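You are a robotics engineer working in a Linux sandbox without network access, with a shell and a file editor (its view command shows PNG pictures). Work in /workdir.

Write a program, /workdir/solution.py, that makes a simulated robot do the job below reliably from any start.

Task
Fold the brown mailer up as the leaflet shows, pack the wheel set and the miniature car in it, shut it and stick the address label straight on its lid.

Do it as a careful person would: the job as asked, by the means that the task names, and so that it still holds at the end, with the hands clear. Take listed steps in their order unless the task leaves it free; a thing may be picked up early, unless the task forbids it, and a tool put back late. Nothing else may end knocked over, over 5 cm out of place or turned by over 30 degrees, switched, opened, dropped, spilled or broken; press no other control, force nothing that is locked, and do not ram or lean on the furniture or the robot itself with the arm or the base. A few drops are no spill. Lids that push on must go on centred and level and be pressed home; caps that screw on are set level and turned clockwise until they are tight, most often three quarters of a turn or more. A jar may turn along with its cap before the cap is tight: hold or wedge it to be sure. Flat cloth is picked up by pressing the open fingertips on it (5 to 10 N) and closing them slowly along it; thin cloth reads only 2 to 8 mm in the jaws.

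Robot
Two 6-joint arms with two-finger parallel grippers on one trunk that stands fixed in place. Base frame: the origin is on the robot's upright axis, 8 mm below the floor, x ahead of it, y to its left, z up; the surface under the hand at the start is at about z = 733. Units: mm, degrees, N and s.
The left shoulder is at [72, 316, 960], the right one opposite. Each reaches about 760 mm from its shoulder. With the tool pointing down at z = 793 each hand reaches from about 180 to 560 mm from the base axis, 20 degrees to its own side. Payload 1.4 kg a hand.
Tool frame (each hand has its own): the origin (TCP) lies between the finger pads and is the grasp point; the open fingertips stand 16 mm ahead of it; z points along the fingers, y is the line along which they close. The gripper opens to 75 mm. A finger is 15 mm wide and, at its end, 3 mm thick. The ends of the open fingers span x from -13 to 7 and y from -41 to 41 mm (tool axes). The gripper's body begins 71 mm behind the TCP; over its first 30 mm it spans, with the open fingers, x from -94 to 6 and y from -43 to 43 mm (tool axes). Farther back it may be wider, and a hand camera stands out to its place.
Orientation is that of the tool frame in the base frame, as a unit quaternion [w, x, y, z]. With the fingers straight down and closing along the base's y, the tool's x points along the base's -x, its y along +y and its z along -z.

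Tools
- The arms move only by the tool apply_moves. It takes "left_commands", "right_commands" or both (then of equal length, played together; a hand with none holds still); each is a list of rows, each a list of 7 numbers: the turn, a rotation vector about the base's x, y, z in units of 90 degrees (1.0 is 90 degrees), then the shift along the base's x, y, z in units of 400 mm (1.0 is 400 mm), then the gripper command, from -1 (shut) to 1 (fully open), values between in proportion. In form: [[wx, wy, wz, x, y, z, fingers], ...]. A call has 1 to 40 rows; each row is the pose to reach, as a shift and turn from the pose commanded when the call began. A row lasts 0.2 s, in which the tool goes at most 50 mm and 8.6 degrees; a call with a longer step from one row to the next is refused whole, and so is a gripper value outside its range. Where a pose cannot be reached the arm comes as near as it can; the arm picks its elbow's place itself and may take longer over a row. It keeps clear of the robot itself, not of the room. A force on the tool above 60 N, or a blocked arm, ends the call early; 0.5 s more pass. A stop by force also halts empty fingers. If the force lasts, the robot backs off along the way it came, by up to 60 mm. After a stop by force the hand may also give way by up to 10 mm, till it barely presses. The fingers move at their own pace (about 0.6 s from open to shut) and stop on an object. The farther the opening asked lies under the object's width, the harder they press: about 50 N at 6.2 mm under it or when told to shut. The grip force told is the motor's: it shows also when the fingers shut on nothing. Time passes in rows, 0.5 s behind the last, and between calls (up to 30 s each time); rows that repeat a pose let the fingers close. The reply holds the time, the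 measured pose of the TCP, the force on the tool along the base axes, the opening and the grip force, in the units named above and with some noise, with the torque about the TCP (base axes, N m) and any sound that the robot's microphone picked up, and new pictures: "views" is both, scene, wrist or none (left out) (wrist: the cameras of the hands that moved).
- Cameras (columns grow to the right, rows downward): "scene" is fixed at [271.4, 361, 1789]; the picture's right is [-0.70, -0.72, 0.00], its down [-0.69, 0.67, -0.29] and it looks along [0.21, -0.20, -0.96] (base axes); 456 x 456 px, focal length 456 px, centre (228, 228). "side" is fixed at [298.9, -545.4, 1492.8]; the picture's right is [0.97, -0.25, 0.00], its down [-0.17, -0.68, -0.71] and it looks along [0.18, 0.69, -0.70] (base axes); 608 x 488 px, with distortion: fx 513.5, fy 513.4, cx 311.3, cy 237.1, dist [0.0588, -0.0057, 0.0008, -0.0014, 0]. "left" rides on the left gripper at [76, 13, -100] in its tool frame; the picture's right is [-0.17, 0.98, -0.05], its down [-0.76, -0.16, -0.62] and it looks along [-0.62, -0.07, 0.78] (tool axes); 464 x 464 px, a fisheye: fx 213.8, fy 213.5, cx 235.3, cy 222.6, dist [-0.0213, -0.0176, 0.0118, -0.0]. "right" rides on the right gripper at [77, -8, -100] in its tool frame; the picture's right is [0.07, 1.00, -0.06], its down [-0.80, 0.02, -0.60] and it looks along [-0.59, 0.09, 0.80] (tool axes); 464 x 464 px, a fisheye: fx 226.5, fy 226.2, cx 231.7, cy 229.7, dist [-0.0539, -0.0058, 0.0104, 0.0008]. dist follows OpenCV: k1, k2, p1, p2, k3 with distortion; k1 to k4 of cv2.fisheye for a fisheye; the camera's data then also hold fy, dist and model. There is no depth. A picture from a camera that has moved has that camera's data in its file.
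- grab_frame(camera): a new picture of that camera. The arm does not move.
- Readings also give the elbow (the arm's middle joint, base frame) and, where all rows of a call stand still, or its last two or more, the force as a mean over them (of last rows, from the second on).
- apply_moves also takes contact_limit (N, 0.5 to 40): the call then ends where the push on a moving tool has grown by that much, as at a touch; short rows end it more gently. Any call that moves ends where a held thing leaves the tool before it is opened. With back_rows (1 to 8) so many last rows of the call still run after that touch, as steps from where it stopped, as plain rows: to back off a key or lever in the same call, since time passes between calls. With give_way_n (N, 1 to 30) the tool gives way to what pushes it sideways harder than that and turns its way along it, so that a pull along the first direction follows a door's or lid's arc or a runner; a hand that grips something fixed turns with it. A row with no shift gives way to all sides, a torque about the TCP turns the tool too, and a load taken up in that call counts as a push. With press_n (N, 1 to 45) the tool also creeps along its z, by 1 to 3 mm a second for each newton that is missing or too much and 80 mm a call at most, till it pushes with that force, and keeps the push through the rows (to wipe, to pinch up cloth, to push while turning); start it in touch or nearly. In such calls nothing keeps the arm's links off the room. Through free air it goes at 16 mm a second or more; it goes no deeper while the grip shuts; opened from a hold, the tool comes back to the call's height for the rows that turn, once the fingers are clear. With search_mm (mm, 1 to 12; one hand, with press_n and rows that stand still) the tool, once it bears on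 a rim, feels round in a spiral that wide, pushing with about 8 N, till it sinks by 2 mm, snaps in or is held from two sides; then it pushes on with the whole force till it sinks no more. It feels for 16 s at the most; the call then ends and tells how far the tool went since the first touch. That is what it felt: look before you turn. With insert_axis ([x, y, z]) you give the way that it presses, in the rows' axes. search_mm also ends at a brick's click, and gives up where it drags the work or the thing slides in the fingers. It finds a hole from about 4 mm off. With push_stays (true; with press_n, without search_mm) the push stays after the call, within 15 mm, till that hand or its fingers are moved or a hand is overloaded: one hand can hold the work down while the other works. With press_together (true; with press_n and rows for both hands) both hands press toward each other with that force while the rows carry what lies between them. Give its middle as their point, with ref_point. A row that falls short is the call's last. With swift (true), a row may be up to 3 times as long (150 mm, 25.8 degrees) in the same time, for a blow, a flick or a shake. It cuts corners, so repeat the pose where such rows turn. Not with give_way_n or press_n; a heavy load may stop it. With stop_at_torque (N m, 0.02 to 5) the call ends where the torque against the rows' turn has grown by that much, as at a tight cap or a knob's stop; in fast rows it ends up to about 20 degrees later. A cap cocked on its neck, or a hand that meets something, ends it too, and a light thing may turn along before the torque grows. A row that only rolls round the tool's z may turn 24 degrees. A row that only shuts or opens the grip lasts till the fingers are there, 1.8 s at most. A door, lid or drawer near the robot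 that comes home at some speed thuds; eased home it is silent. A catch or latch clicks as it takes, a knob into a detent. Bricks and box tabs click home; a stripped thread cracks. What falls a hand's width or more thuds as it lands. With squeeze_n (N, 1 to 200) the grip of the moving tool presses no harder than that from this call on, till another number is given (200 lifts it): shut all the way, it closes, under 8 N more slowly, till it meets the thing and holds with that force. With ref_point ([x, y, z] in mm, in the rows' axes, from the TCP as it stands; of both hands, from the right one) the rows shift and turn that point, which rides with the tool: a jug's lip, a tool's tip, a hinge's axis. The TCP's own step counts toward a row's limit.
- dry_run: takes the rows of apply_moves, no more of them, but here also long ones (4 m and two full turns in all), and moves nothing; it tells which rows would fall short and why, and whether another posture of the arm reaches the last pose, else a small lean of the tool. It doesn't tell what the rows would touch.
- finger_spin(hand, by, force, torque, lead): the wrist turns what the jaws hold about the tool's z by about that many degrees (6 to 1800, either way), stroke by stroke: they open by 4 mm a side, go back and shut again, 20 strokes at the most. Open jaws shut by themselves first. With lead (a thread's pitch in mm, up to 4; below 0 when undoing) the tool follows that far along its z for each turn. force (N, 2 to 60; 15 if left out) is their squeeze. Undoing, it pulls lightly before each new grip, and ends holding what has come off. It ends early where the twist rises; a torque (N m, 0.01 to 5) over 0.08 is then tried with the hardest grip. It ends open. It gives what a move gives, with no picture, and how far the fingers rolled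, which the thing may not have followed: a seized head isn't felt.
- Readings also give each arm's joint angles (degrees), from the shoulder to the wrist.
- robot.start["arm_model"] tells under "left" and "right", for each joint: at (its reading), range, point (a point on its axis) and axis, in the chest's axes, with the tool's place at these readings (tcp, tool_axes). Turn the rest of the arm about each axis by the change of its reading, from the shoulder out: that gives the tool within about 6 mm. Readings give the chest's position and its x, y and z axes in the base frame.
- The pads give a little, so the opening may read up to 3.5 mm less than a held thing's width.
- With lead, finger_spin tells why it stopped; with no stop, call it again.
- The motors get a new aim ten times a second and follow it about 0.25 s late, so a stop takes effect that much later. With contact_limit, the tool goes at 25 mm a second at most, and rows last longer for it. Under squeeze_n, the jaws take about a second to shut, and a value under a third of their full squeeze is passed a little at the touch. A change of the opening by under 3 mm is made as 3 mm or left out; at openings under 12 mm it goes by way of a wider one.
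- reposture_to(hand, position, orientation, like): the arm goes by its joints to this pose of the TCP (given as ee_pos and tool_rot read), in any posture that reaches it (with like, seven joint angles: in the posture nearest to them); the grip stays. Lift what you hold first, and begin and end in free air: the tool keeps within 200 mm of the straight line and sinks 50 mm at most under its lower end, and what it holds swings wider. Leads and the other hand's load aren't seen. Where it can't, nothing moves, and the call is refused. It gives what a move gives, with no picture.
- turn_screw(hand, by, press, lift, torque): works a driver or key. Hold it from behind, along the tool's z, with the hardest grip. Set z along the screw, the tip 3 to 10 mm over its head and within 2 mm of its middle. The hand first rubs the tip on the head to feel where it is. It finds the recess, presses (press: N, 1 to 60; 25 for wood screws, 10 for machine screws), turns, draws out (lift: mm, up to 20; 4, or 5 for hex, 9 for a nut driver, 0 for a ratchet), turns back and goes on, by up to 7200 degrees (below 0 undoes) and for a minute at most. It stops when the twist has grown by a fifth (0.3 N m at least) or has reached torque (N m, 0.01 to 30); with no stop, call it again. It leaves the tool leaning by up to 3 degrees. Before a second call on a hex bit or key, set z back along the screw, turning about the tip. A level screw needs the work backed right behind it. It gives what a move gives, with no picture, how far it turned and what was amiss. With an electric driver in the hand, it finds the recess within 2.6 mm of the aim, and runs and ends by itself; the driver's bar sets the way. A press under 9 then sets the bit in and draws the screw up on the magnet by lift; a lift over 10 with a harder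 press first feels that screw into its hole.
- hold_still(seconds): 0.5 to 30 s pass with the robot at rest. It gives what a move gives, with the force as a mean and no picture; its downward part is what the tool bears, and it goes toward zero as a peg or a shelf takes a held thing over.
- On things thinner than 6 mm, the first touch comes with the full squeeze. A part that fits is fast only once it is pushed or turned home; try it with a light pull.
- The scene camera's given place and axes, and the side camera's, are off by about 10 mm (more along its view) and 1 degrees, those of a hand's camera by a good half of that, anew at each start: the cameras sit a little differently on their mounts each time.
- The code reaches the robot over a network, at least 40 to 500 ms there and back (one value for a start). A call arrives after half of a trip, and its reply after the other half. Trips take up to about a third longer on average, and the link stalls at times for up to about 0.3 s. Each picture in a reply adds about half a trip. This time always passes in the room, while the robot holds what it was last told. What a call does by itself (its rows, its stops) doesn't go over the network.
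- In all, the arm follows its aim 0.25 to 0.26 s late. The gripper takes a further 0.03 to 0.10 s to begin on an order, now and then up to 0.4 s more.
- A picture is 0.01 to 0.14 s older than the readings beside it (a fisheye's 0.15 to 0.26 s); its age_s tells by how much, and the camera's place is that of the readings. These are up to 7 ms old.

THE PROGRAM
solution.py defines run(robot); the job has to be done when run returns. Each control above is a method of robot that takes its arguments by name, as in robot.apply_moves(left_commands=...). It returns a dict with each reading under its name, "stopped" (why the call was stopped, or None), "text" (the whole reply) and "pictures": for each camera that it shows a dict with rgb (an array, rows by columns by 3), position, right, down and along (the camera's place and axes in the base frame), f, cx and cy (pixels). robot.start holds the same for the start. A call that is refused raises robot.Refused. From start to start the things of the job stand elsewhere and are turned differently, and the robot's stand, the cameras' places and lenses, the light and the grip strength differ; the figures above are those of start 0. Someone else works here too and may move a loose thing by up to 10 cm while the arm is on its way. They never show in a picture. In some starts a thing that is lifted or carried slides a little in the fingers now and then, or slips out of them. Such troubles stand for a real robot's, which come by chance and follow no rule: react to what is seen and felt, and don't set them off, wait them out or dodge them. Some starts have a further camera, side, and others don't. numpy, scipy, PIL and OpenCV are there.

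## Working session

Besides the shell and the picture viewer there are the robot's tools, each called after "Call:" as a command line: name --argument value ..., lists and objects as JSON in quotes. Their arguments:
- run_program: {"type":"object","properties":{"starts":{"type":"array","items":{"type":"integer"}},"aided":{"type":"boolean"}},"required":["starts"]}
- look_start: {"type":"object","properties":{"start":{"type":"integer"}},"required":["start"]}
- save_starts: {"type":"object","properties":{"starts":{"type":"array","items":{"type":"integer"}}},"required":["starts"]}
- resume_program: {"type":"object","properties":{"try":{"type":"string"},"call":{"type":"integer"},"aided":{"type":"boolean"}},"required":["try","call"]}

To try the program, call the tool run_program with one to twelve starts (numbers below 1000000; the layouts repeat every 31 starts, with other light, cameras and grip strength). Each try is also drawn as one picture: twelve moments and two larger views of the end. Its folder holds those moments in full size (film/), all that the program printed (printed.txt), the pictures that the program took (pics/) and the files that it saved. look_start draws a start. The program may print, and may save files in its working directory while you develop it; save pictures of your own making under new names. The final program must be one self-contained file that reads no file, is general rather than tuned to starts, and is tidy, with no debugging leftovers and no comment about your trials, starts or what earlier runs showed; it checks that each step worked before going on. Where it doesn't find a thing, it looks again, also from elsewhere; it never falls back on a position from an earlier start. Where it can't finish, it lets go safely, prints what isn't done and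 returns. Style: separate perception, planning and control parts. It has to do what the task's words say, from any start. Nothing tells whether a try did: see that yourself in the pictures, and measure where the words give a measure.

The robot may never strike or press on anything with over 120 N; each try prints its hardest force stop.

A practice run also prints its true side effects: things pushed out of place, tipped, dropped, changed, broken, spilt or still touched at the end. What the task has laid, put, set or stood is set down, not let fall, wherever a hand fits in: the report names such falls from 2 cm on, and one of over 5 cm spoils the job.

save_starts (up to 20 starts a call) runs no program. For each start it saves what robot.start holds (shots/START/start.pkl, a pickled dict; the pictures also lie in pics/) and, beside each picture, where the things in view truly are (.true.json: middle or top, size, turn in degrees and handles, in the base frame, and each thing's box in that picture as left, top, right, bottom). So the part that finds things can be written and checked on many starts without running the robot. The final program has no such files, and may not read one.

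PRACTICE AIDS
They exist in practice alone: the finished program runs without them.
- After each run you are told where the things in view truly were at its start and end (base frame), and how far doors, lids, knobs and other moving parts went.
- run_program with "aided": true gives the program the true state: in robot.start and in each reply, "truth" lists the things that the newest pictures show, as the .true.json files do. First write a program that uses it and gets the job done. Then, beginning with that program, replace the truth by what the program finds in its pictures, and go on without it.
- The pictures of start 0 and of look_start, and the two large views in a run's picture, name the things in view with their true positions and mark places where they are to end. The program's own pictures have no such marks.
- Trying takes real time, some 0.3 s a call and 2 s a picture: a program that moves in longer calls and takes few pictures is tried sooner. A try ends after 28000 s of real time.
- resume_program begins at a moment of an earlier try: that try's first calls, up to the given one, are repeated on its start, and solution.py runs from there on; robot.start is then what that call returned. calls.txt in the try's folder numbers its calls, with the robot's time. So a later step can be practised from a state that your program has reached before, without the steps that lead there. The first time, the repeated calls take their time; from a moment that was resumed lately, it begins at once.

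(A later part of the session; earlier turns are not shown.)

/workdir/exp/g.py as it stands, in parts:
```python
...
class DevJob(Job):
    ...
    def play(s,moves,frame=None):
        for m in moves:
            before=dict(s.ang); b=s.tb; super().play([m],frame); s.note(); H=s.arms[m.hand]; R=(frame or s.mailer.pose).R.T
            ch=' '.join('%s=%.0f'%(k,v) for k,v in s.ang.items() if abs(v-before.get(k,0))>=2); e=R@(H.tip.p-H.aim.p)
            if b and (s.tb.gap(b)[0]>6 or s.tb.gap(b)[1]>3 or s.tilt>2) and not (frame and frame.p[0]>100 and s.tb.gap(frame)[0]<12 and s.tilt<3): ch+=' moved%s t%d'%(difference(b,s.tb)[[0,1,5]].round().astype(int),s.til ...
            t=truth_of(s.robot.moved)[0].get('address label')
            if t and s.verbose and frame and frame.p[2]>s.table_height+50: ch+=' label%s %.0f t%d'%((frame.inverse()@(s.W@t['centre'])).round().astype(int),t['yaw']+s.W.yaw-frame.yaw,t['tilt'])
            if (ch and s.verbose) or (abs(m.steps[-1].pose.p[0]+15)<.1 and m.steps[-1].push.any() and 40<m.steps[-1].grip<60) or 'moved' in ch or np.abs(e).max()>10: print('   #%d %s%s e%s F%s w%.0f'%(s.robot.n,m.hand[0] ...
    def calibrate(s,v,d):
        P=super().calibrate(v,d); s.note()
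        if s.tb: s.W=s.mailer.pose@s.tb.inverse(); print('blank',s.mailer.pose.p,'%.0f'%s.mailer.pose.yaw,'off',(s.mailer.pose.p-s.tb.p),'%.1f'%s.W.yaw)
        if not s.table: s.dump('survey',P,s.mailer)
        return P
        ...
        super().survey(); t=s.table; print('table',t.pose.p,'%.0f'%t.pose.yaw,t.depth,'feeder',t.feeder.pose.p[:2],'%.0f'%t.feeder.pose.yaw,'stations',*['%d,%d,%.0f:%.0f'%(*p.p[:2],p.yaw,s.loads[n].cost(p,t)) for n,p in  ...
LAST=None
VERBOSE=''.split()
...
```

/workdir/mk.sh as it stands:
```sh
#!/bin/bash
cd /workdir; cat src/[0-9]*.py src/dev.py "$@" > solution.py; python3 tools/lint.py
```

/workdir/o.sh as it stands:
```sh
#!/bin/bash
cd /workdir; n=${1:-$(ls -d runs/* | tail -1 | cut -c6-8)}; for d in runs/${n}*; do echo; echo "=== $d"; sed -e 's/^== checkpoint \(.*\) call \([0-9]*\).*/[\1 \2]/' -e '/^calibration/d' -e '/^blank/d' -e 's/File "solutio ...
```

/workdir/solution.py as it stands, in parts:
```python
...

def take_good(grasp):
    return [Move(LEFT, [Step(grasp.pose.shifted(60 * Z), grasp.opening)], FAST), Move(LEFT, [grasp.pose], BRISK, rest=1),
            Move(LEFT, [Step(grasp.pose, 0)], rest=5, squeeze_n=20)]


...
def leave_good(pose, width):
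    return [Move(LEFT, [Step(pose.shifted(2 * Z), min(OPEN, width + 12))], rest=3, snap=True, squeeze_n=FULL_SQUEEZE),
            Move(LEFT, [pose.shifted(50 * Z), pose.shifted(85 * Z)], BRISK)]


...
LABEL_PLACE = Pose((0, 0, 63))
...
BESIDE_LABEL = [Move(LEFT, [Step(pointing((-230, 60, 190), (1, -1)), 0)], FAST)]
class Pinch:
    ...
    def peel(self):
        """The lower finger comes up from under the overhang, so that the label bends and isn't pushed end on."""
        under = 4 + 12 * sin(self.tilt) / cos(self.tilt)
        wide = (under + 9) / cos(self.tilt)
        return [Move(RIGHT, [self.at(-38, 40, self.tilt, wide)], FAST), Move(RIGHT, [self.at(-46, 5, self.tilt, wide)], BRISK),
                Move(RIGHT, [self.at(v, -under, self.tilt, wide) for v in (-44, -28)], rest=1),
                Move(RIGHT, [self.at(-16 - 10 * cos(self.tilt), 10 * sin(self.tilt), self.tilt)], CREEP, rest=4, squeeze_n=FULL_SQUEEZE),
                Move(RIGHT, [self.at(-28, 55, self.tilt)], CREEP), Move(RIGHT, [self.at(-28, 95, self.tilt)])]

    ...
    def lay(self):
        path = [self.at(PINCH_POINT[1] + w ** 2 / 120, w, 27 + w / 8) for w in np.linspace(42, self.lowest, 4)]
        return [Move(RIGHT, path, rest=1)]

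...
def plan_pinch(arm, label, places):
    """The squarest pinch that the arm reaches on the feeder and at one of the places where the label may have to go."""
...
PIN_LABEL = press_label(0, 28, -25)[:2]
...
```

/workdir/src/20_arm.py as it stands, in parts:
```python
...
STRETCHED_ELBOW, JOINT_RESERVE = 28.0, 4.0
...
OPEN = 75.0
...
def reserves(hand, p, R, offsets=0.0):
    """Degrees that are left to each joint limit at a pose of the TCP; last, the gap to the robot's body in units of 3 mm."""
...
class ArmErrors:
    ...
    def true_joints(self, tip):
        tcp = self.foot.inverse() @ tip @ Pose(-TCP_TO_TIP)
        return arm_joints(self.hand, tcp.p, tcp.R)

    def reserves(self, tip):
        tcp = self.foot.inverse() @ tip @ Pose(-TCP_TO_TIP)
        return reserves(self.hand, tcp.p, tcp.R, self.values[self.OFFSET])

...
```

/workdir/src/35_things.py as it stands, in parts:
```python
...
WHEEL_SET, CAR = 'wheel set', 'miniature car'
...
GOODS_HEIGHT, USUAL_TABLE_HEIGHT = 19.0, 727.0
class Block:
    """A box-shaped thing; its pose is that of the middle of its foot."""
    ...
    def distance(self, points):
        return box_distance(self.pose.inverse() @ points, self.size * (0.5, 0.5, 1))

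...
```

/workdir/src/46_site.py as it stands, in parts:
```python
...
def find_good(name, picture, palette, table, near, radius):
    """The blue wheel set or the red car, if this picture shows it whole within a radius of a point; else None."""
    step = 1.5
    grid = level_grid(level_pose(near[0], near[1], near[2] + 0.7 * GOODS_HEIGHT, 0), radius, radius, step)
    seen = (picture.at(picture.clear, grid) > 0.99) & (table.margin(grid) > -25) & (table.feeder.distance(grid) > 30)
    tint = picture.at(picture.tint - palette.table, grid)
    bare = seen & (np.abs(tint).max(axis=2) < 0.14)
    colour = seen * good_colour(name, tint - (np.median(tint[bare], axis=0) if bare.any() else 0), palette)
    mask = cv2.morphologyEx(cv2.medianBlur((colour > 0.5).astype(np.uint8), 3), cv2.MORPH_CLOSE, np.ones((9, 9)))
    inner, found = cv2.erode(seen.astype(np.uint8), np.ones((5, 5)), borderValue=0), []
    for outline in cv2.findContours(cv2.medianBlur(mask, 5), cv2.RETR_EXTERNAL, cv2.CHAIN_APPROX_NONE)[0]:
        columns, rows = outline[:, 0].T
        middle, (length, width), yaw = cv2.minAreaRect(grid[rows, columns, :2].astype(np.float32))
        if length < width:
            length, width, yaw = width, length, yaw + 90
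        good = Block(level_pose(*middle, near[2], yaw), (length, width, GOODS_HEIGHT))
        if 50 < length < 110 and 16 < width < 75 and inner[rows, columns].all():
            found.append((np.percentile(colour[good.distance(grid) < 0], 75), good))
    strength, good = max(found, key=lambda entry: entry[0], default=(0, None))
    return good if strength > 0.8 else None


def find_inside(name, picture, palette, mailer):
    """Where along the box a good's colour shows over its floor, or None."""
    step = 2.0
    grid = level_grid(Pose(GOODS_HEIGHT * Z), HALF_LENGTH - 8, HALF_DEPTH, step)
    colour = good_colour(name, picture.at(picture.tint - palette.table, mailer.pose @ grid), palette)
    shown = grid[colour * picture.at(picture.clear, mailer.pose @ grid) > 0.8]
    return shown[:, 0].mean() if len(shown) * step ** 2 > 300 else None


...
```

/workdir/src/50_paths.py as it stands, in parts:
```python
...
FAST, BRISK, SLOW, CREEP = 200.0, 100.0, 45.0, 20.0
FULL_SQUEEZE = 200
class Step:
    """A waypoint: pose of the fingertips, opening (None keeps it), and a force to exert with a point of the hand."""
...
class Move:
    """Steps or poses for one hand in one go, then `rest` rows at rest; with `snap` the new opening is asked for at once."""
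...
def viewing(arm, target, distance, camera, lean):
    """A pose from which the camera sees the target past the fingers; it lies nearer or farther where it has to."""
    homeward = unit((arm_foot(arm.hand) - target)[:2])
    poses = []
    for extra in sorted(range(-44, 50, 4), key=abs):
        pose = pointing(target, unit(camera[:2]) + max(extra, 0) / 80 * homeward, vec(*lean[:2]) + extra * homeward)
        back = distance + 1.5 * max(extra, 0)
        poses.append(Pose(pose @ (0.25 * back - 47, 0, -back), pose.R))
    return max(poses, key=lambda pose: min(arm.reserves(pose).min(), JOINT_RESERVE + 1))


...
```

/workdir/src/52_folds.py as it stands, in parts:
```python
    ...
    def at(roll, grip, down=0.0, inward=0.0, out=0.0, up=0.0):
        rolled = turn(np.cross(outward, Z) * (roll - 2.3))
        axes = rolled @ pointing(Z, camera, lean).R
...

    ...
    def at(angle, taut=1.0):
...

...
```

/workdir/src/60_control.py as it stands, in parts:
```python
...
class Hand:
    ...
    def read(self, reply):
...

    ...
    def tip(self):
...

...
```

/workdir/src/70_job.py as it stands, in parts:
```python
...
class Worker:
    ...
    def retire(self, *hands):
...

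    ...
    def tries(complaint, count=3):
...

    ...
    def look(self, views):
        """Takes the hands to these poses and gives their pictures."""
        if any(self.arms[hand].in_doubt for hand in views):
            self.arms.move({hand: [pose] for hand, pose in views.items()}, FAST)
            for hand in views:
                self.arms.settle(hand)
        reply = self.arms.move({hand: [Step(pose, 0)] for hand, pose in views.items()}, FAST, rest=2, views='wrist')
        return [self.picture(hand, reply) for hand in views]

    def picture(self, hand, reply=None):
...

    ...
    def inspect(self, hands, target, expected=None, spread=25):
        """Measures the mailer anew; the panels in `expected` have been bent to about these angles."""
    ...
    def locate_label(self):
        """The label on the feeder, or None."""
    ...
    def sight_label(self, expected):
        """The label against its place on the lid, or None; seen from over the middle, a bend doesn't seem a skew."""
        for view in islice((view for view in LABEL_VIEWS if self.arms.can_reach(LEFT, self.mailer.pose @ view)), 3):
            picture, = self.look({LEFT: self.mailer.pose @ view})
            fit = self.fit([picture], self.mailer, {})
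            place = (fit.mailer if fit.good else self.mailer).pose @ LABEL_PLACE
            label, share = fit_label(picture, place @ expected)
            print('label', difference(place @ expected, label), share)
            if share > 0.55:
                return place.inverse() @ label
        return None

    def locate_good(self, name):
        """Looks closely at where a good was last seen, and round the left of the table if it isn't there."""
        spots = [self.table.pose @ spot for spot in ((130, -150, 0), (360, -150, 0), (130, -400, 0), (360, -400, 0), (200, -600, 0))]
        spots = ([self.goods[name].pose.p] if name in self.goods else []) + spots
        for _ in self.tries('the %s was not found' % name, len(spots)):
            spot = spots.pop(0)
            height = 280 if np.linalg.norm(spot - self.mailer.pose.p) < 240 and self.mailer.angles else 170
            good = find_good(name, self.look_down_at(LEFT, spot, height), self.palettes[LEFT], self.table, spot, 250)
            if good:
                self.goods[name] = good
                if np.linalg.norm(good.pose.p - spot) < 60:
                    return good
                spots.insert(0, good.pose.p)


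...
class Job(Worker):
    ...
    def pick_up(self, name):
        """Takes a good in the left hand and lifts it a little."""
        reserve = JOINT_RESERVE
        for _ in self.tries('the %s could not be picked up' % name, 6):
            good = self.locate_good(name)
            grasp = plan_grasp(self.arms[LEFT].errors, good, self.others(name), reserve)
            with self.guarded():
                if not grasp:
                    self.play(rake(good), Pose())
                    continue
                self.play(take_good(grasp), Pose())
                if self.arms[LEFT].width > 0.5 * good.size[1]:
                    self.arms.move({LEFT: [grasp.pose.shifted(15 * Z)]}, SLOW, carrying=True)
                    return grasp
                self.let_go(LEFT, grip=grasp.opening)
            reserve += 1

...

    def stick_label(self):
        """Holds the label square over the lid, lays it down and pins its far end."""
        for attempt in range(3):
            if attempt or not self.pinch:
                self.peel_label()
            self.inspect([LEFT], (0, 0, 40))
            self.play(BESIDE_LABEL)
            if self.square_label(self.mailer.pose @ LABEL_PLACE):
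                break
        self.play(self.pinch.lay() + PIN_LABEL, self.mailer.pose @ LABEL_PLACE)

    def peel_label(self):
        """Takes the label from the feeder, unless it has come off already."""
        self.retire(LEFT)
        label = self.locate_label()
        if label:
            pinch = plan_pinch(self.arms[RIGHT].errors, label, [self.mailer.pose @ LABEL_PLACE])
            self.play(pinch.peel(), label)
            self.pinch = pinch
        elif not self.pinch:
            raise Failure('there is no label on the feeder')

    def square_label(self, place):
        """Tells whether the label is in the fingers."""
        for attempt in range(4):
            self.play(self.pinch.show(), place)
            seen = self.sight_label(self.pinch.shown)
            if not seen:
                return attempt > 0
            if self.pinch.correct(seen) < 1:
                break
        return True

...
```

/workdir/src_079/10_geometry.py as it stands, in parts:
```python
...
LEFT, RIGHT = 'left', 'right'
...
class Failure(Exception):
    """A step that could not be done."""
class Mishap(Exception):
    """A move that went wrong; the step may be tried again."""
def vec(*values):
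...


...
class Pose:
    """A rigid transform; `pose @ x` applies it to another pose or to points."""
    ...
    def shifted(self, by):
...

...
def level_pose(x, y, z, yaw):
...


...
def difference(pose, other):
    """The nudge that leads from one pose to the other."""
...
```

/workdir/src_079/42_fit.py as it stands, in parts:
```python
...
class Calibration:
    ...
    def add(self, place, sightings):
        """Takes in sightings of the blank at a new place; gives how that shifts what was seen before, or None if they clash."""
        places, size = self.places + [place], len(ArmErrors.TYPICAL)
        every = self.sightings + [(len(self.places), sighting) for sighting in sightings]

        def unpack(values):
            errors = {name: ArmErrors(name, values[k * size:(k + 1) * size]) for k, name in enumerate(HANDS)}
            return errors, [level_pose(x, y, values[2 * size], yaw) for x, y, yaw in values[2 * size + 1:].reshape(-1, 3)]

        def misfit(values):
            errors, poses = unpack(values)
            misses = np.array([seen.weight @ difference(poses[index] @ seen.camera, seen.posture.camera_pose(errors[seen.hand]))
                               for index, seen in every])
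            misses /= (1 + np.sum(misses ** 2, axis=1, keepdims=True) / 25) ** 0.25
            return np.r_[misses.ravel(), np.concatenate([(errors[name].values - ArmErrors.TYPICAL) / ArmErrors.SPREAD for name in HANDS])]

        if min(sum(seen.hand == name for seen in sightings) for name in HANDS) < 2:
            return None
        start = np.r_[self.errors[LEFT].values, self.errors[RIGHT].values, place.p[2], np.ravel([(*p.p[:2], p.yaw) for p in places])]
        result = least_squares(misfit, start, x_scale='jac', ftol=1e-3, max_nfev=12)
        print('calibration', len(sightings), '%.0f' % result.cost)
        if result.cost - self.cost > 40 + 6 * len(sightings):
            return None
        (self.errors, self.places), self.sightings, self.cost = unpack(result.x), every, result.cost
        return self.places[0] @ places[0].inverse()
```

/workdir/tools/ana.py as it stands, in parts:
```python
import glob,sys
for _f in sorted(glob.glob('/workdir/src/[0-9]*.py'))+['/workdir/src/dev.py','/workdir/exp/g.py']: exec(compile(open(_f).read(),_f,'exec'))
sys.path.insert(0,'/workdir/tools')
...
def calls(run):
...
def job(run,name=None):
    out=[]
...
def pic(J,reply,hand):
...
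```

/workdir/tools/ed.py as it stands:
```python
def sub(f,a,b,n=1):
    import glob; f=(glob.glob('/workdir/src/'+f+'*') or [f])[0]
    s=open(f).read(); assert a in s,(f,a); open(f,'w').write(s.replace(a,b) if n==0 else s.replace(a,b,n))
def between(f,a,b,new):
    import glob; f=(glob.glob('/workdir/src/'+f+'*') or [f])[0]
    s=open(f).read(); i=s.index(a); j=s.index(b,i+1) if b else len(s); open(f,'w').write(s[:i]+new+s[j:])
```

```bash
cd /workdir && cat > /tmp/e.py <<'EOF'
exec(open('tools/ed.py').read())
sub('50_','''    """A pose from which the camera sees the target past the fingers; it lies nearer or farther where it has to."""
''','''    """A pose from which the camera sees the target past the fingers; a stretched arm is avoided, as its readings are less true."""
    def ease(pose):
        return min(arm.reserves(pose).min(), JOINT_RESERVE + 1), min(arm.true_joints(pose)[2], 2 * STRETCHED_ELBOW)

''')
sub('50_',"key=lambda pose: min(arm.reserves(pose).min(), JOINT_RESERVE + 1))","key=ease)")
sub('70_',"FAST, rest=2, views='wrist')","FAST, rest=4, views='wrist')")
between('46_',"    mask = cv2.morphologyEx(cv2.medianBlur((colour > 0.5)","def find_inside",'''    inner = cv2.erode(seen.astype(np.uint8), np.ones((5, 5)), borderValue=0)
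    for level in (0.5, 0.8, 1.1, 1.4):
        found = [(np.percentile(colour[good.distance(grid) < 0], 75), good) for good in good_sized_patches(colour > level, inner, grid, near[2])]
        strength, good = max(found, key=lambda entry: entry[0], default=(0, None))
        if strength > level + 0.3:
            return good
    return None


def good_sized_patches(mask, inner, grid, table_height):
    """Blocks for the patches of a top view that have about a good's size and lie wholly in its inner part."""
    mask = cv2.morphologyEx(cv2.medianBlur(mask.astype(np.uint8), 3), cv2.MORPH_CLOSE, np.ones((9, 9)))
    for outline in cv2.findContours(cv2.medianBlur(mask, 5), cv2.RETR_EXTERNAL, cv2.CHAIN_APPROX_NONE)[0]:
        columns, rows = outline[:, 0].T
        middle, (length, width), yaw = cv2.minAreaRect(grid[rows, columns, :2].astype(np.float32))
        if length < width:
            length, width, yaw = width, length, yaw + 90
        if 50 < length < 110 and 16 < width < 75 and inner[rows, columns].all():
            yield Block(level_pose(*middle, table_height, yaw), (length, width, GOODS_HEIGHT))


''')
between('70_',"    def stick_label(self):","    def square_label",'''    def stick_label(self):
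        """Holds the label square over the lid, lays it down and pins its far end."""
        for attempt in self.tries('the label could not be taken from the feeder', 4):
            feeder_empty = (attempt or not self.pinch) and not self.peel_label()
            self.inspect([LEFT], (0, 0, 40))
            self.play(BESIDE_LABEL)
            if self.square_label(self.mailer.pose @ LABEL_PLACE) or feeder_empty:
                break
        self.play(self.pinch.lay() + PIN_LABEL, self.mailer.pose @ LABEL_PLACE)

    def peel_label(self):
        """Takes the label from the feeder, with a last look from close by; tells whether it was still there."""
        self.retire(LEFT)
        label = self.locate_label()
        if label:
            pinch = plan_pinch(self.arms[RIGHT].errors, label, [self.mailer.pose @ LABEL_PLACE])
            hover, *moves = pinch.peel()
            self.play([hover], label)
            seen, share = fit_label(self.picture(RIGHT), label)
            self.play(moves, seen if share > 0.6 else label)
            self.pinch = pinch
        elif not self.pinch:
            raise Failure('there is no label on the feeder')
        return bool(label)

''')
sub('54_',"[self.at(-38, 40, self.tilt, wide)], FAST)","[self.at(-38, 40, self.tilt, wide)], FAST, rest=4)")
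sub('70_',"""            print('label', difference(place @ expected, label), share)
            if share > 0.55:""","""            if share > 0.45:""")
sub('42_',"""        print('calibration', len(sightings), '%.0f' % result.cost)
""","")
sub('exp/g.py',"'%.1f'%s.W.yaw)","'%.1f'%s.W.yaw)\n        if s.calibration.cost>(100 if s.table else 40): print('cal cost %.0f'%s.calibration.cost)")
sub('exp/g.py',"LAST=None","""_fl=fit_label
def fit_label(p,pose):
    l,sh=_fl(p,pose); print('label',p.hand[0],difference(pose,l)[[0,1,5]],'%.2f'%sh); return l,sh
LAST=None""")
EOF
python3 /tmp/e.py; ./o.sh 092 | sed -n '/start84/,/start85/p' | head -30; cat tools/gd.py; python3 tools/gd.py 092_start84:20:70 | cut -c1-150 | head -50
```

```text
=== runs/092_start84
table [223.3 571.4 731.2] 3 564.0 feeder [441.2 -306.4] -105 stations 420,40,10:1 420,20,-90:0 380,120,-80:3 460,0,-90:0 400,100,-90:3
[survey 20]
 #24 l[357 298 738] e[0 -1 12] F[2 -2 -11] w75 
locate_good | locate_good | tries | <run_path>.Failure: the wheel set was not found

=== runs/092_start85
exec(open('/workdir/tools/ana.py').read())
for a in sys.argv[1:]:
    run,i,j=a.split(':'); C=calls(run); J=job(run); H=J.arms[LEFT]; print(run); last={}; off=int(os.environ.get('OFF',0))
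    for n in range(int(i),int(j)+1):
        name,kw,r=C[n-off]
        if 'left_commands' not in kw or name=='dry_run': continue
        T,_=truth_of(r); H.read(r); H.torque*=0; s=''
        for k in (WHEEL_SET,CAR):
            if k in T:
                v='%s%s %.0f t%d'%(k[0],(J.W@T[k]['centre']).round().astype(int),T[k]['yaw'],T[k].get('tilt',0))
                if v!=last.get(k): s+=' '+v
                last[k]=v
        print(n,H.tip.p.round().astype(int),'lean%.0f'%np.degrees(np.arccos(-H.tip.R[2,2])),'F%.0f w%.0f g%.0f'%(-H.force[2],H.width,H.squeeze),s)
092_start84
22 [394 301 904] lean11 F0 w0 g42  w[361 301 739] 92 t0 m[436 450 740] 50 t0
23 [356 297 799] lean30 F-1 w75 g0  w[326 316 739] 94 t0
24 [357 298 750] lean30 F-11 w75 g0  w[295 328 739] 94 t0
25 [355 297 737] lean30 F0 w0 g44  w[319 329 752] 88 t90
26 [355 297 737] lean30 F-0 w74 g0  w[279 335 739] 81 t0
27 [357 298 826] lean30 F2 w74 g0 
28 [393 299 905] lean11 F1 w0 g42 
29 [380 437 913] lean7 F0 w0 g41 
30 [521 420 940] lean17 F1 w0 g41 
31 [381 172 920] lean3 F0 w0 g41 
32 [536 201 938] lean17 F-0 w0 g41 
33 [410  13 939] lean13 F1 w0 g41 Traceback (most recent call last):
  File "/workdir/tools/gd.py", line 5, in <module>
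    name,kw,r=C[n-off]
              ~^^^^^^^
IndexError: list index out of range
```

```bash
cd /workdir && cat > /tmp/e.py <<'EOF'
exec(open('tools/ed.py').read())
sub('54_','''def take_good(grasp):
    return [Move(LEFT, [Step(grasp.pose.shifted(60 * Z), grasp.opening)], FAST), Move(LEFT, [grasp.pose], BRISK, rest=1),
            Move(LEFT, [Step(grasp.pose, 0)], rest=5, squeeze_n=20)]
''','''def straddle_good(grasp):
    return [Move(LEFT, [Step(grasp.pose.shifted(60 * Z), grasp.opening)], FAST), Move(LEFT, [grasp.pose], BRISK, rest=1)]


def grip_good(grasp):
    return [Move(LEFT, [Step(grasp.pose, 0)], rest=5, squeeze_n=20)]
''')
sub('54_','''    return [Move(LEFT, [Step(pose.shifted(2 * Z), min(OPEN, width + 12))], rest=3, snap=True, squeeze_n=FULL_SQUEEZE),
            Move(LEFT, [pose.shifted(50 * Z), pose.shifted(85 * Z)], BRISK)]''','''    eased = pose.shifted(2 * Z)
    return [Move(LEFT, [eased], rest=2), Move(LEFT, [Step(eased, min(OPEN, width + 12))], rest=3, snap=True, squeeze_n=FULL_SQUEEZE),
            Move(LEFT, [pose.shifted(20 * Z)], CREEP), Move(LEFT, [pose.shifted(85 * Z)], BRISK)]''')
sub('70_','''                self.play(take_good(grasp), Pose())
''','''                self.play(straddle_good(grasp), Pose())
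                if self.arms[LEFT].tip.p[2] > grasp.pose.p[2] + 7:
                    raise Mishap('the fingers came down on something')
                self.play(grip_good(grasp), Pose())
''')
sub('70_',"((130, -150, 0), (360, -150, 0), (130, -400, 0), (360, -400, 0), (200, -600, 0))]","((130, -150, 0), (360, -150, 0), (130, -400, 0), (360, -400, 0), (40, -250, 0), (200, -600, 0))]")
EOF
python3 /tmp/e.py; cat > /tmp/v.py <<'EOF'
exec(open('/workdir/tools/ana.py').read())
J=job('092_start84'); C=calls('092_start84')
for n in (28,29,31):
    p=pic(J,C[n][2],LEFT); g=find_good(WHEEL_SET,p,J.palettes[LEFT],J.table,vec(361,301,J.table_height),250); print(n,g and (g.pose.p,g.pose.yaw,g.size))
EOF
python3 /tmp/v.py; ./mk.sh exp/g.py
```

```text
28 (array([275.8, 336.3, 731.2]), np.float64(80.53767395019531), array([68.6, 46.9, 19. ]))
29 (array([274.1, 336. , 731.2]), np.float64(79.99201965332031), array([71.4, 47.6, 19. ]))
31 None
```

Call:
run_program --starts '[84,89,90,63,82,67]' --aided true

```text
start 84: the program ran to its end; ended at 1383 s after 479 calls; force stops 0; side effects: none; picture: runs/096_start84/film.png
truly, at the start (base frame, mm): brown mailer middle [398.0, 82.0, 733.0], turned -118.0 degrees; wheel set middle [363.0, 303.0, 741.0], turned 92.0 degrees; brown mailer inside top [402.0, 80.0, 735.0], turned -118.0 degrees; miniature car middle [436.0, 453.0, 742.0], turned 50.0 degrees; address label middle [415.0, -287.0, 807.0], turned -106.0 degrees; brown mailer right front ear middle [273.0, 26.0, 733.0], turned to -0.0 degrees (shut 90.0, open 0.0); brown mailer right wall top middle [325.0, -54.0, 733.0], turned to 0.0 degrees (shut 90.0, open 0.0); brown mailer right outer wall middle [342.0, -24.0, 733.0], turned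 to -0.0 degrees (shut 90.0, open 0.0); brown mailer left front ear middle [376.0, 217.0, 733.0], turned to -0.0 degrees (shut 90.0, open 0.0); brown mailer right inner wall middle [309.0, -85.0, 733.0], turned to 0.0 degrees (shut 90.0, open 0.0); brown mailer left inner wall middle [488.0, 249.0, 733.0], turned to 0.0 degrees (shut 90.0, open 0.0); brown mailer left wall top middle [472.0, 218.0, 733.0], turned to 0.0 degrees (shut 90.0, open 0.0); brown mailer right back ear middle [421.0, -53.0, 733.0], turned to 0.0 degrees (shut 90.0, open 0.0); brown mailer front wall middle [324.0, 122.0, 733.0], turned to 0.0 degrees (shut 90.0, open 0.0); brown mailer left outer wall middle [455.0, 188.0, 733.0], turned to -0.0 degrees (shut 90.0, open 0.0); brown mailer back wall middle [473.0, 42.0, 733.0], turned to -0.0 degrees (shut 90.0, open 0.0)
truly, at the end (base frame, mm): brown mailer middle [396.0, 104.0, 733.0], turned -86.0 degrees; wheel set middle [392.0, 83.0, 744.0], turned -177.0 degrees; brown mailer inside top [400.0, 104.0, 735.0], turned -86.0 degrees; miniature car middle [395.0, 140.0, 745.0], turned 3.0 degrees; address label middle [394.0, 101.0, 796.0], turned -86.0 degrees; lemon jelly jar middle [375.0, -613.0, 764.0], turned -62.0 degrees; cherry jelly jar middle [405.0, -653.0, 764.0], turned -90.0 degrees; grape jelly jar middle [484.0, -598.0, 764.0], turned -164.0 degrees; label feeder middle [456.0, -300.0, 769.0], turned -106.0 degrees; mint jelly jar middle [495.0, -648.0, 764.0], turned -39.0 degrees; brown mailer left wall top middle [390.0, 189.0, 797.0], turned to 88.7 degrees (shut 90.0, open 0.0); brown mailer left front ear middle [360.0, 187.0, 764.0], turned to 89.5 degrees (shut 90.0, open 0.0); peach jelly jar middle [593.0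, -478.0, 764.0], turned -79.0 degrees; brown mailer left outer wall middle [390.0, 192.0, 765.0], turned to 89.6 degrees (shut 90.0, open 0.0); jelly jar lid middle [570.0, -607.0, 738.0], turned -74.0 degrees; brown mailer left inner wall middle [390.0, 185.0, 766.0], turned to 90.6 degrees (shut 90.0, open 0.0)
truly, parts that move: brown mailer right front ear turns from 90 (shut) to 0 (open) degrees: -0 at the start, -28.3 to 172 on the way, 90 at the end; brown mailer right wall top turns from 90 (shut) to 0 (open) degrees: 0 at the start, -0.1 to 90.9 on the way, 89.3 at the end; brown mailer right outer wall turns from 90 (shut) to 0 (open) degrees: -0 at the start, -0.1 to 90.6 on the way, 89.6 at the end; brown mailer left front ear turns from 90 (shut) to 0 (open) degrees: -0 at the start, -28.3 to 172 on the way, 89.5 at the end; brown mailer right inner wall turns from 90 (shut) to 0 (open) degrees: 0 at the start, 0 to 134.9 on the way, 90 at the end; brown mailer left inner wall turns from 90 (shut) to 0 (open) degrees: 0 at the start, -0.3 to 134.8 on the way, 90.6 at the end; brown mailer left wall top turns from 90 (shut) to 0 (open) degrees: 0 at the start, 0 to 91.7 on the way, 88.7 at the end; brown mailer right back ear turns from 90 (shut) to 0 (open) degrees: 0 at the start, -53.9 to 170 on the way, 90 at the end

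start 89: the program ran to its end; ended at 611 s after 222 calls; force stops 0; side effects: none; picture: runs/096_start89/film.png
truly, at the start (base frame, mm): brown mailer middle [339.0, 9.0, 732.0], turned -112.0 degrees; wheel set middle [541.0, 217.0, 739.0], turned 63.0 degrees; brown mailer inside top [343.0, 8.0, 733.0], turned -112.0 degrees; miniature car middle [354.0, 259.0, 741.0], turned 146.0 degrees; address label middle [435.0, -402.0, 806.0], turned -131.0 degrees; brown mailer right front ear middle [221.0, -60.0, 732.0], turned to -0.0 degrees (shut 90.0, open 0.0); brown mailer right outer wall middle [294.0, -102.0, 732.0], turned to -0.0 degrees (shut 90.0, open 0.0); brown mailer right wall top middle [281.0, -134.0, 732.0], turned to 0.0 degrees (shut 90.0, open 0.0); brown mailer left front ear middle [302.0, 141.0, 732.0], turned to -0.0 degrees (shut 90.0, open 0.0); brown mailer right inner wall middle [268.0, -166.0, 732.0], turned to 0.0 degrees (shut 90.0, open 0.0); brown mailer front wall middle [260.0, 41.0, 732.0], turned to 0.0 degrees (shut 90.0, open 0.0); brown mailer left outer wall middle [384.0, 121.0, 732.0], turned to -0.0 degrees (shut 90.0, open 0.0); brown mailer right back ear middle [376.0, -122.0, 732.0], turned to 0.0 degrees (shut 90.0, open 0.0); brown mailer left wall top middle [397.0, 153.0, 732.0], turned to 0.0 degrees (shut 90.0, open 0.0); brown mailer left inner wall middle [410.0, 185.0, 732.0], turned to 0.0 degrees (shut 90.0, open 0.0); brown mailer back wall middle [418.0, -22.0, 732.0], turned to -0.0 degrees (shut 90.0, open 0.0)
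truly, at the end (base frame, mm): brown mailer middle [393.0, 58.0, 732.0], turned 21.0 degrees; wheel set middle [595.0, 284.0, 739.0], turned -2.0 degrees; brown mailer inside top [391.0, 62.0, 734.0], turned 21.0 degrees; miniature car middle [536.0, 366.0, 741.0], turned -172.0 degrees; address label middle [435.0, -402.0, 806.0], turned -131.0 degrees; brown mailer front wall middle [420.0, -13.0, 753.0], turned to 41.9 degrees (shut 90.0, open 0.0); brown mailer left front ear middle [319.0, -51.0, 753.0], turned to -0.3 degrees (shut 90.0, open 0.0); brown mailer right front ear middle [521.0, 27.0, 752.0], turned to 0.5 degrees (shut 90.0, open 0.0); label feeder middle [468.0, -430.0, 768.0], turned -131.0 degrees; brown mailer left outer wall middle [281.0, 15.0, 732.0], turned to -1.2 degrees (shut 90.0, open 0.0); brown mailer lid middle [368.0, 125.0, 846.0], turned to -0.5 degrees (shut 90.0, open 0.0); brown mailer left wall top middle [248.0, 3.0, 732.0], turned to 0.9 degrees (shut 90.0, open 0.0); brown mailer left lid wing middle [274.0, 90.0, 847.0], turned to -1.2 degrees (shut 90.0, open 0.0); brown mailer back wall middle [372.0, 113.0, 764.0], turned to 81.4 degrees (shut 90.0, open 0.0); brown mailer left inner wall middle [216.0, -9.0, 733.0], turned to 0.9 degrees (shut 90.0, open 0.0); brown mailer right outer wall middle [505.0, 101.0, 732.0], turned to 0.3 degrees (shut 90.0, open 0.0)
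truly, parts that move: brown mailer right front ear turns from 90 (shut) to 0 (open) degrees: -0 at the start, -0 to 1.2 on the way, 0.5 at the end; brown mailer right outer wall turns from 90 (shut) to 0 (open) degrees: -0 at the start, -0 to 2.5 on the way, 0.3 at the end; brown mailer right wall top turns from 90 (shut) to 0 (open) degrees: 0 at the start, 0 to 1.8 on the way, 0.9 at the end; brown mailer left front ear turns from 90 (shut) to 0 (open) degrees: -0 at the start, -0.3 to -0 on the way, -0.3 at the end; brown mailer right inner wall turns from 90 (shut) to 0 (open) degrees: 0 at the start, 0 to 0 on the way, -0 at the end; brown mailer front wall turns from 90 (shut) to 0 (open) degrees: 0 at the start, 0 to 74.6 on the way, 41.9 at the end; brown mailer left outer wall turns from 90 (shut) to 0 (open) degrees: -0 at the start, -10.9 to 0.1 on the way, -1.2 at the end; brown mailer right back ear turns from 90 (shut) to 0 (open) degrees: 0 at the start, -69.5 to 0 on the way, -37.1 at the end

start 90: the program ran to its end; ended at 568 s after 147 calls; force stops 0; side effects: none; picture: runs/096_start90/film.png
truly, at the start (base frame, mm): brown mailer middle [483.0, 93.0, 720.0], turned -168.0 degrees; wheel set middle [367.0, 301.0, 727.0], turned 179.0 degrees; brown mailer inside top [484.0, 89.0, 721.0], turned -168.0 degrees; miniature car middle [494.0, 321.0, 729.0], turned 42.0 degrees; address label middle [555.0, -312.0, 793.0], turned -89.0 degrees; brown mailer right inner wall middle [298.0, 54.0, 720.0], turned to -0.0 degrees (shut 90.0, open 0.0); brown mailer right back ear middle [394.0, -11.0, 720.0], turned to 0.0 degrees (shut 90.0, open 0.0); brown mailer right wall top middle [332.0, 61.0, 720.0], turned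 to -0.0 degrees (shut 90.0, open 0.0); brown mailer right outer wall middle [366.0, 68.0, 720.0], turned to -0.0 degrees (shut 90.0, open 0.0); brown mailer right lid wing middle [420.0, -93.0, 720.0], turned to 0.0 degrees (shut 90.0, open 0.0); brown mailer right front ear middle [359.0, 152.0, 720.0], turned to -0.0 degrees (shut 90.0, open 0.0); brown mailer back wall middle [501.0, 10.0, 720.0], turned to -0.0 degrees (shut 90.0, open 0.0); brown mailer lid middle [518.0, -72.0, 720.0], turned to -0.0 degrees (shut 90.0, open 0.0); brown mailer front wall middle [465.0, 176.0, 720.0], turned to 0.0 degrees (shut 90.0, open 0.0); brown mailer tuck flap middle [535.0, -150.0, 720.0], turned to -0.0 degrees (shut 90.0, open 0.0); brown mailer left lid wing middle [616.0, -51.0, 720.0], turned to 0.0 degrees (shut 90.0, open 0.0)
truly, at the end (base frame, mm): brown mailer middle [419.0, 39.0, 720.0], turned -8.0 degrees; wheel set middle [346.0, 468.0, 727.0], turned -151.0 degrees; brown mailer inside top [419.0, 43.0, 721.0], turned -8.0 degrees; miniature car middle [523.0, 349.0, 729.0], turned 5.0 degrees; address label middle [555.0, -312.0, 793.0], turned -89.0 degrees; brown mailer front wall middle [406.0, -45.0, 720.0], turned to 0.0 degrees (shut 90.0, open 0.0); brown mailer left lid wing middle [345.0, 221.0, 720.0], turned to 0.3 degrees (shut 90.0, open 0.0); brown mailer left front ear middle [299.0, -28.0, 720.0], turned to 0.0 degrees (shut 90.0, open 0.0); brown mailer lid middle [444.0, 206.0, 720.0], turned to 0.1 degrees (shut 90.0, open 0.0); brown mailer left back ear middle [324.0, 138.0, 720.0], turned to 0.0 degrees (shut 90.0, open 0.0); brown mailer back wall middle [431.0, 123.0, 720.0], turned to -0.0 degrees (shut 90.0, open 0.0);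 brown mailer left outer wall middle [300.0, 57.0, 720.0], turned to -0.0 degrees (shut 90.0, open 0.0); brown mailer tuck flap middle [455.0, 284.0, 720.0], turned to 0.0 degrees (shut 90.0, open 0.0); brown mailer left wall top middle [266.0, 62.0, 720.0], turned to 0.2 degrees (shut 90.0, open 0.0); brown mailer right front ear middle [514.0, -60.0, 720.0], turned to 1.4 degrees (shut 90.0, open 0.0); brown mailer right outer wall middle [538.0, 21.0, 720.0], turned to -0.0 degrees (shut 90.0, open 0.0)
truly, parts that move: brown mailer right inner wall turns from 90 (shut) to 0 (open) degrees: -0 at the start, -0 to 0.1 on the way, -0 at the end; brown mailer right back ear turns from 90 (shut) to 0 (open) degrees: 0 at the start, 0 to 0.1 on the way, 0 at the end; brown mailer right wall top turns from 90 (shut) to 0 (open) degrees: -0 at the start, -0 to 0.1 on the way, 0 at the end; brown mailer right outer wall turns from 90 (shut) to 0 (open) degrees: -0 at the start, -0 to 0.2 on the way, -0 at the end; brown mailer right lid wing turns from 90 (shut) to 0 (open) degrees: 0 at the start, 0 to 0.4 on the way, 0 at the end; brown mailer right front ear turns from 90 (shut) to 0 (open) degrees: -0 at the start, -0 to 1.4 on the way, 1.4 at the end; brown mailer back wall turns from 90 (shut) to 0 (open) degrees: -0 at the start, -0 to 0.3 on the way, -0 at the end; brown mailer lid turns from 90 (shut) to 0 (open) degrees: -0 at the start, -0.2 to 0.1 on the way, 0.1 at the end

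start 63: the program ran to its end; ended at 1358 s after 497 calls; force stops 0; side effects: none; picture: runs/096_start63/film.png
truly, at the start (base frame, mm): brown mailer middle [363.0, 183.0, 727.0], turned 138.0 degrees; wheel set middle [241.0, 414.0, 734.0], turned 87.0 degrees; brown mailer inside top [360.0, 180.0, 729.0], turned 138.0 degrees; miniature car middle [379.0, 397.0, 735.0], turned -36.0 degrees; address label middle [514.0, -137.0, 801.0], turned -84.0 degrees; brown mailer lid middle [249.0, 59.0, 727.0], turned to -0.0 degrees (shut 90.0, open 0.0); brown mailer right front ear middle [339.0, 318.0, 727.0], turned to -0.0 degrees (shut 90.0, open 0.0); brown mailer tuck flap middle [195.0, 0.0, 727.0], turned to -0.0 degrees (shut 90.0, open 0.0); brown mailer left lid wing middle [323.0, -9.0, 727.0], turned to 0.0 degrees (shut 90.0, open 0.0); brown mailer right wall top middle [248.0, 288.0, 727.0], turned to 0.0 degrees (shut 90.0, open 0.0); brown mailer right inner wall middle [223.0, 311.0, 727.0], turned to 0.0 degrees (shut 90.0, open 0.0); brown mailer right outer wall middle [274.0, 264.0, 727.0], turned to -0.0 degrees (shut 90.0, open 0.0); brown mailer back wall middle [305.0, 121.0, 727.0], turned to -0.0 degrees (shut 90.0, open 0.0); brown mailer left back ear middle [386.0, 48.0, 727.0], turned to 0.0 degrees (shut 90.0, open 0.0); brown mailer right lid wing middle [175.0, 127.0, 727.0], turned to 0.0 degrees (shut 90.0, open 0.0); brown mailer front wall middle [420.0, 246.0, 727.0], turned to 0.0 degrees (shut 90.0, open 0.0)
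truly, at the end (base frame, mm): brown mailer middle [398.0, 91.0, 727.0], turned -92.0 degrees; wheel set middle [392.0, 70.0, 737.0], turned -3.0 degrees; brown mailer inside top [402.0, 91.0, 729.0], turned -92.0 degrees; miniature car middle [398.0, 126.0, 738.0], turned -3.0 degrees; address label middle [396.0, 91.0, 789.0], turned -91.0 degrees; lemon jelly jar middle [389.0, -557.0, 758.0], turned -49.0 degrees; cherry jelly jar middle [404.0, -641.0, 758.0], turned -83.0 degrees; grape jelly jar middle [478.0, -542.0, 758.0], turned -100.0 degrees; mint jelly jar middle [492.0, -626.0, 758.0], turned -32.0 degrees; brown mailer left wall top middle [400.0, 176.0, 790.0], turned to 90.4 degrees (shut 90.0, open 0.0); brown mailer left front ear middle [370.0, 177.0, 758.0], turned to 89.5 degrees (shut 90.0, open 0.0); brown mailer left outer wall middle [400.0, 179.0, 759.0], turned to 89.6 degrees (shut 90.0, open 0.0); brown mailer left inner wall middle [400.0, 172.0, 759.0], turned to 89.0 degrees (shut 90.0, open 0.0); brown mailer left lid wing middle [401.0, 167.0, 765.0], turned to 92.9 degrees (shut 90.0, open 0.0); jelly jar lid middle [570.0, -547.0, 732.0], turned -80.0 degrees; peach jelly jar middle [584.0, -458.0, 758.0], turned -79.0 degrees
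truly, parts that move: brown mailer lid turns from 90 (shut) to 0 (open) degrees: -0 at the start, -24.7 to 91.4 on the way, 91.3 at the end; brown mailer right front ear turns from 90 (shut) to 0 (open) degrees: -0 at the start, -31.3 to 172 on the way, 89.7 at the end; brown mailer tuck flap turns from 90 (shut) to 0 (open) degrees: -0 at the start, -57 to 118.6 on the way, 88.3 at the end; brown mailer left lid wing turns from 90 (shut) to 0 (open) degrees: 0 at the start, -6 to 160.3 on the way, 92.9 at the end; brown mailer right wall top turns from 90 (shut) to 0 (open) degrees: 0 at the start, 0 to 90.8 on the way, 89.4 at the end; brown mailer right inner wall turns from 90 (shut) to 0 (open) degrees: 0 at the start, -0.2 to 135.7 on the way, 90 at the end; brown mailer right outer wall turns from 90 (shut) to 0 (open) degrees: -0 at the start, -0.1 to 90.7 on the way, 89.6 at the end; brown mailer back wall turns from 90 (shut) to 0 (open) degrees: -0 at the start, -0.1 to 149.6 on the way, 91.2 at the end

start 82: the program ran to its end; ended at 1273 s after 505 calls; force stops 0; side effects: none; picture: runs/096_start82/film.png
truly, at the start (base frame, mm): brown mailer middle [491.0, -28.0, 736.0], turned -40.0 degrees; wheel set middle [522.0, 263.0, 743.0], turned 92.0 degrees; brown mailer inside top [493.0, -25.0, 737.0], turned -40.0 degrees; miniature car middle [461.0, 190.0, 745.0], turned -33.0 degrees; address label middle [478.0, -405.0, 809.0], turned -135.0 degrees; brown mailer front wall middle [436.0, -93.0, 736.0], turned to 0.0 degrees (shut 90.0, open 0.0); brown mailer left front ear middle [354.0, -22.0, 736.0], turned to -0.0 degrees (shut 90.0, open 0.0); brown mailer right front ear middle [519.0, -162.0, 736.0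], turned to -0.0 degrees (shut 90.0, open 0.0); brown mailer left outer wall middle [399.0, 49.0, 736.0], turned to -0.0 degrees (shut 90.0, open 0.0); brown mailer right outer wall middle [582.0, -106.0, 736.0], turned to -0.0 degrees (shut 90.0, open 0.0); brown mailer left wall top middle [373.0, 72.0, 736.0], turned to 0.0 degrees (shut 90.0, open 0.0); brown mailer right wall top middle [609.0, -129.0, 736.0], turned to 0.0 degrees (shut 90.0, open 0.0); brown mailer left inner wall middle [347.0, 94.0, 736.0], turned to 0.0 degrees (shut 90.0, open 0.0); brown mailer back wall middle [546.0, 37.0, 736.0], turned to -0.0 degrees (shut 90.0, open 0.0); brown mailer right inner wall middle [635.0, -151.0, 736.0], turned to 0.0 degrees (shut 90.0, open 0.0); label feeder middle [508.0, -436.0, 772.0], turned -135.0 degrees
truly, at the end (base frame, mm): brown mailer middle [315.0, 7.0, 736.0], turned -103.0 degrees; wheel set middle [332.0, 22.0, 746.0], turned -10.0 degrees; brown mailer inside top [319.0, 6.0, 737.0], turned -103.0 degrees; miniature car middle [327.0, 65.0, 748.0], turned -9.0 degrees; address label middle [316.0, 9.0, 798.0], turned -103.0 degrees; crate cover middle [190.0, 772.0, 813.0], its own corners [[-96.0, 497.0, 815.0], [401.0, 450.0, 813.0], [476.0, 1045.0, 813.0], [-22.0, 1092.0, 813.0]], 100% lying open; label feeder middle [508.0, -436.0, 772.0], turned -135.0 degrees; lemon jelly jar middle [323.0, -781.0, 766.0], turned -65.0 degrees; grape jelly jar middle [412.0, -790.0, 766.0], turned -116.0 degrees; peach jelly jar middle [508.0, -740.0, 766.0], turned -82.0 degrees; cherry jelly jar middle [313.0, -865.0, 766.0], turned -99.0 degrees
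truly, parts that move: brown mailer front wall turns from 90 (shut) to 0 (open) degrees: 0 at the start, 0 to 160.5 on the way, 89.3 at the end; brown mailer left front ear turns from 90 (shut) to 0 (open) degrees: -0 at the start, -76.3 to 172 on the way, 89.5 at the end; brown mailer right front ear turns from 90 (shut) to 0 (open) degrees: -0 at the start, -72.6 to 171.4 on the way, 89.9 at the end; brown mailer left outer wall turns from 90 (shut) to 0 (open) degrees: -0 at the start, -0.1 to 90.6 on the way, 89.6 at the end; brown mailer right outer wall turns from 90 (shut) to 0 (open) degrees: -0 at the start, -0.2 to 90.7 on the way, 89.6 at the end; brown mailer left wall top turns from 90 (shut) to 0 (open) degrees: 0 at the start, -3.1 to 91.6 on the way, 88.3 at the end; brown mailer right wall top turns from 90 (shut) to 0 (open) degrees: 0 at the start, -0.4 to 94 on the way, 91.9 at the end; brown mailer left inner wall turns from 90 (shut) to 0 (open) degrees: 0 at the start, -0.3 to 133.5 on the way, 91 at the end

start 67: the program ran to its end; ended at 1221 s after 488 calls; force stops 0; side effects: none; picture: runs/096_start67/film.png
truly, at the start (base frame, mm): brown mailer middle [388.0, 44.0, 722.0], turned -102.0 degrees; wheel set middle [570.0, 194.0, 730.0], turned -36.0 degrees; brown mailer inside top [392.0, 44.0, 723.0], turned -102.0 degrees; miniature car middle [314.0, 295.0, 730.0], turned -91.0 degrees; address label middle [550.0, -240.0, 796.0], turned -88.0 degrees; brown mailer left front ear middle [329.0, 168.0, 722.0], turned to -0.0 degrees (shut 90.0, open 0.0); brown mailer right front ear middle [284.0, -45.0, 722.0], turned to -0.0 degrees (shut 90.0, open 0.0); brown mailer front wall middle [305.0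, 62.0, 722.0], turned to 0.0 degrees (shut 90.0, open 0.0); brown mailer left outer wall middle [413.0, 162.0, 722.0], turned to -0.0 degrees (shut 90.0, open 0.0); brown mailer right wall top middle [356.0, -107.0, 722.0], turned to 0.0 degrees (shut 90.0, open 0.0); brown mailer right outer wall middle [363.0, -73.0, 722.0], turned to -0.0 degrees (shut 90.0, open 0.0); brown mailer right inner wall middle [349.0, -141.0, 722.0], turned to 0.0 degrees (shut 90.0, open 0.0); brown mailer left wall top middle [420.0, 196.0, 722.0], turned to 0.0 degrees (shut 90.0, open 0.0); brown mailer left inner wall middle [427.0, 229.0, 722.0], turned to 0.0 degrees (shut 90.0, open 0.0); brown mailer right back ear middle [447.0, -79.0, 722.0], turned to 0.0 degrees (shut 90.0, open 0.0); brown mailer left back ear middle [492.0, 133.0, 722.0], turned to 0.0 degrees (shut 90.0, open 0.0)
truly, at the end (base frame, mm): brown mailer middle [418.0, 99.0, 722.0], turned -87.0 degrees; wheel set middle [418.0, 76.0, 733.0], turned 3.0 degrees; brown mailer inside top [422.0, 99.0, 723.0], turned -87.0 degrees; miniature car middle [415.0, 133.0, 733.0], turned 2.0 degrees; address label middle [418.0, 97.0, 784.0], turned -87.0 degrees; lemon jelly jar middle [348.0, -677.0, 752.0], turned -58.0 degrees; grape jelly jar middle [438.0, -675.0, 752.0], turned -109.0 degrees; cherry jelly jar middle [351.0, -762.0, 752.0], turned -92.0 degrees; mint jelly jar middle [440.0, -760.0, 752.0], turned -41.0 degrees; brown mailer left wall top middle [413.0, 184.0, 785.0], turned to 89.9 degrees (shut 90.0, open 0.0); brown mailer left front ear middle [383.0, 182.0, 752.0], turned to 89.7 degrees (shut 90.0, open 0.0); brown mailer left outer wall middle [413.0, 187.0, 754.0], turned to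 89.6 degrees (shut 90.0, open 0.0); brown mailer left inner wall middle [413.0, 180.0, 754.0], turned to 89.4 degrees (shut 90.0, open 0.0); brown mailer left lid wing middle [415.0, 175.0, 759.0], turned to 91.9 degrees (shut 90.0, open 0.0); peach jelly jar middle [596.0, -607.0, 752.0], turned -27.0 degrees; brown mailer left back ear middle [442.0, 185.0, 752.0], turned to 89.6 degrees (shut 90.0, open 0.0)
truly, parts that move: brown mailer left front ear turns from 90 (shut) to 0 (open) degrees: -0 at the start, -23 to 172 on the way, 89.7 at the end; brown mailer right front ear turns from 90 (shut) to 0 (open) degrees: -0 at the start, -23 to 159.2 on the way, 89.5 at the end; brown mailer front wall turns from 90 (shut) to 0 (open) degrees: 0 at the start, 0 to 144.8 on the way, 89.3 at the end; brown mailer left outer wall turns from 90 (shut) to 0 (open) degrees: -0 at the start, -0.1 to 91.2 on the way, 89.6 at the end; brown mailer right wall top turns from 90 (shut) to 0 (open) degrees: 0 at the start, 0 to 91.5 on the way, 90.4 at the end; brown mailer right outer wall turns from 90 (shut) to 0 (open) degrees: -0 at the start, -0.1 to 90.5 on the way, 89.6 at the end; brown mailer right inner wall turns from 90 (shut) to 0 (open) degrees: 0 at the start, -0.2 to 111 on the way, 89 at the end; brown mailer left wall top turns from 90 (shut) to 0 (open) degrees: 0 at the start, 0 to 92.3 on the way, 89.9 at the end
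```

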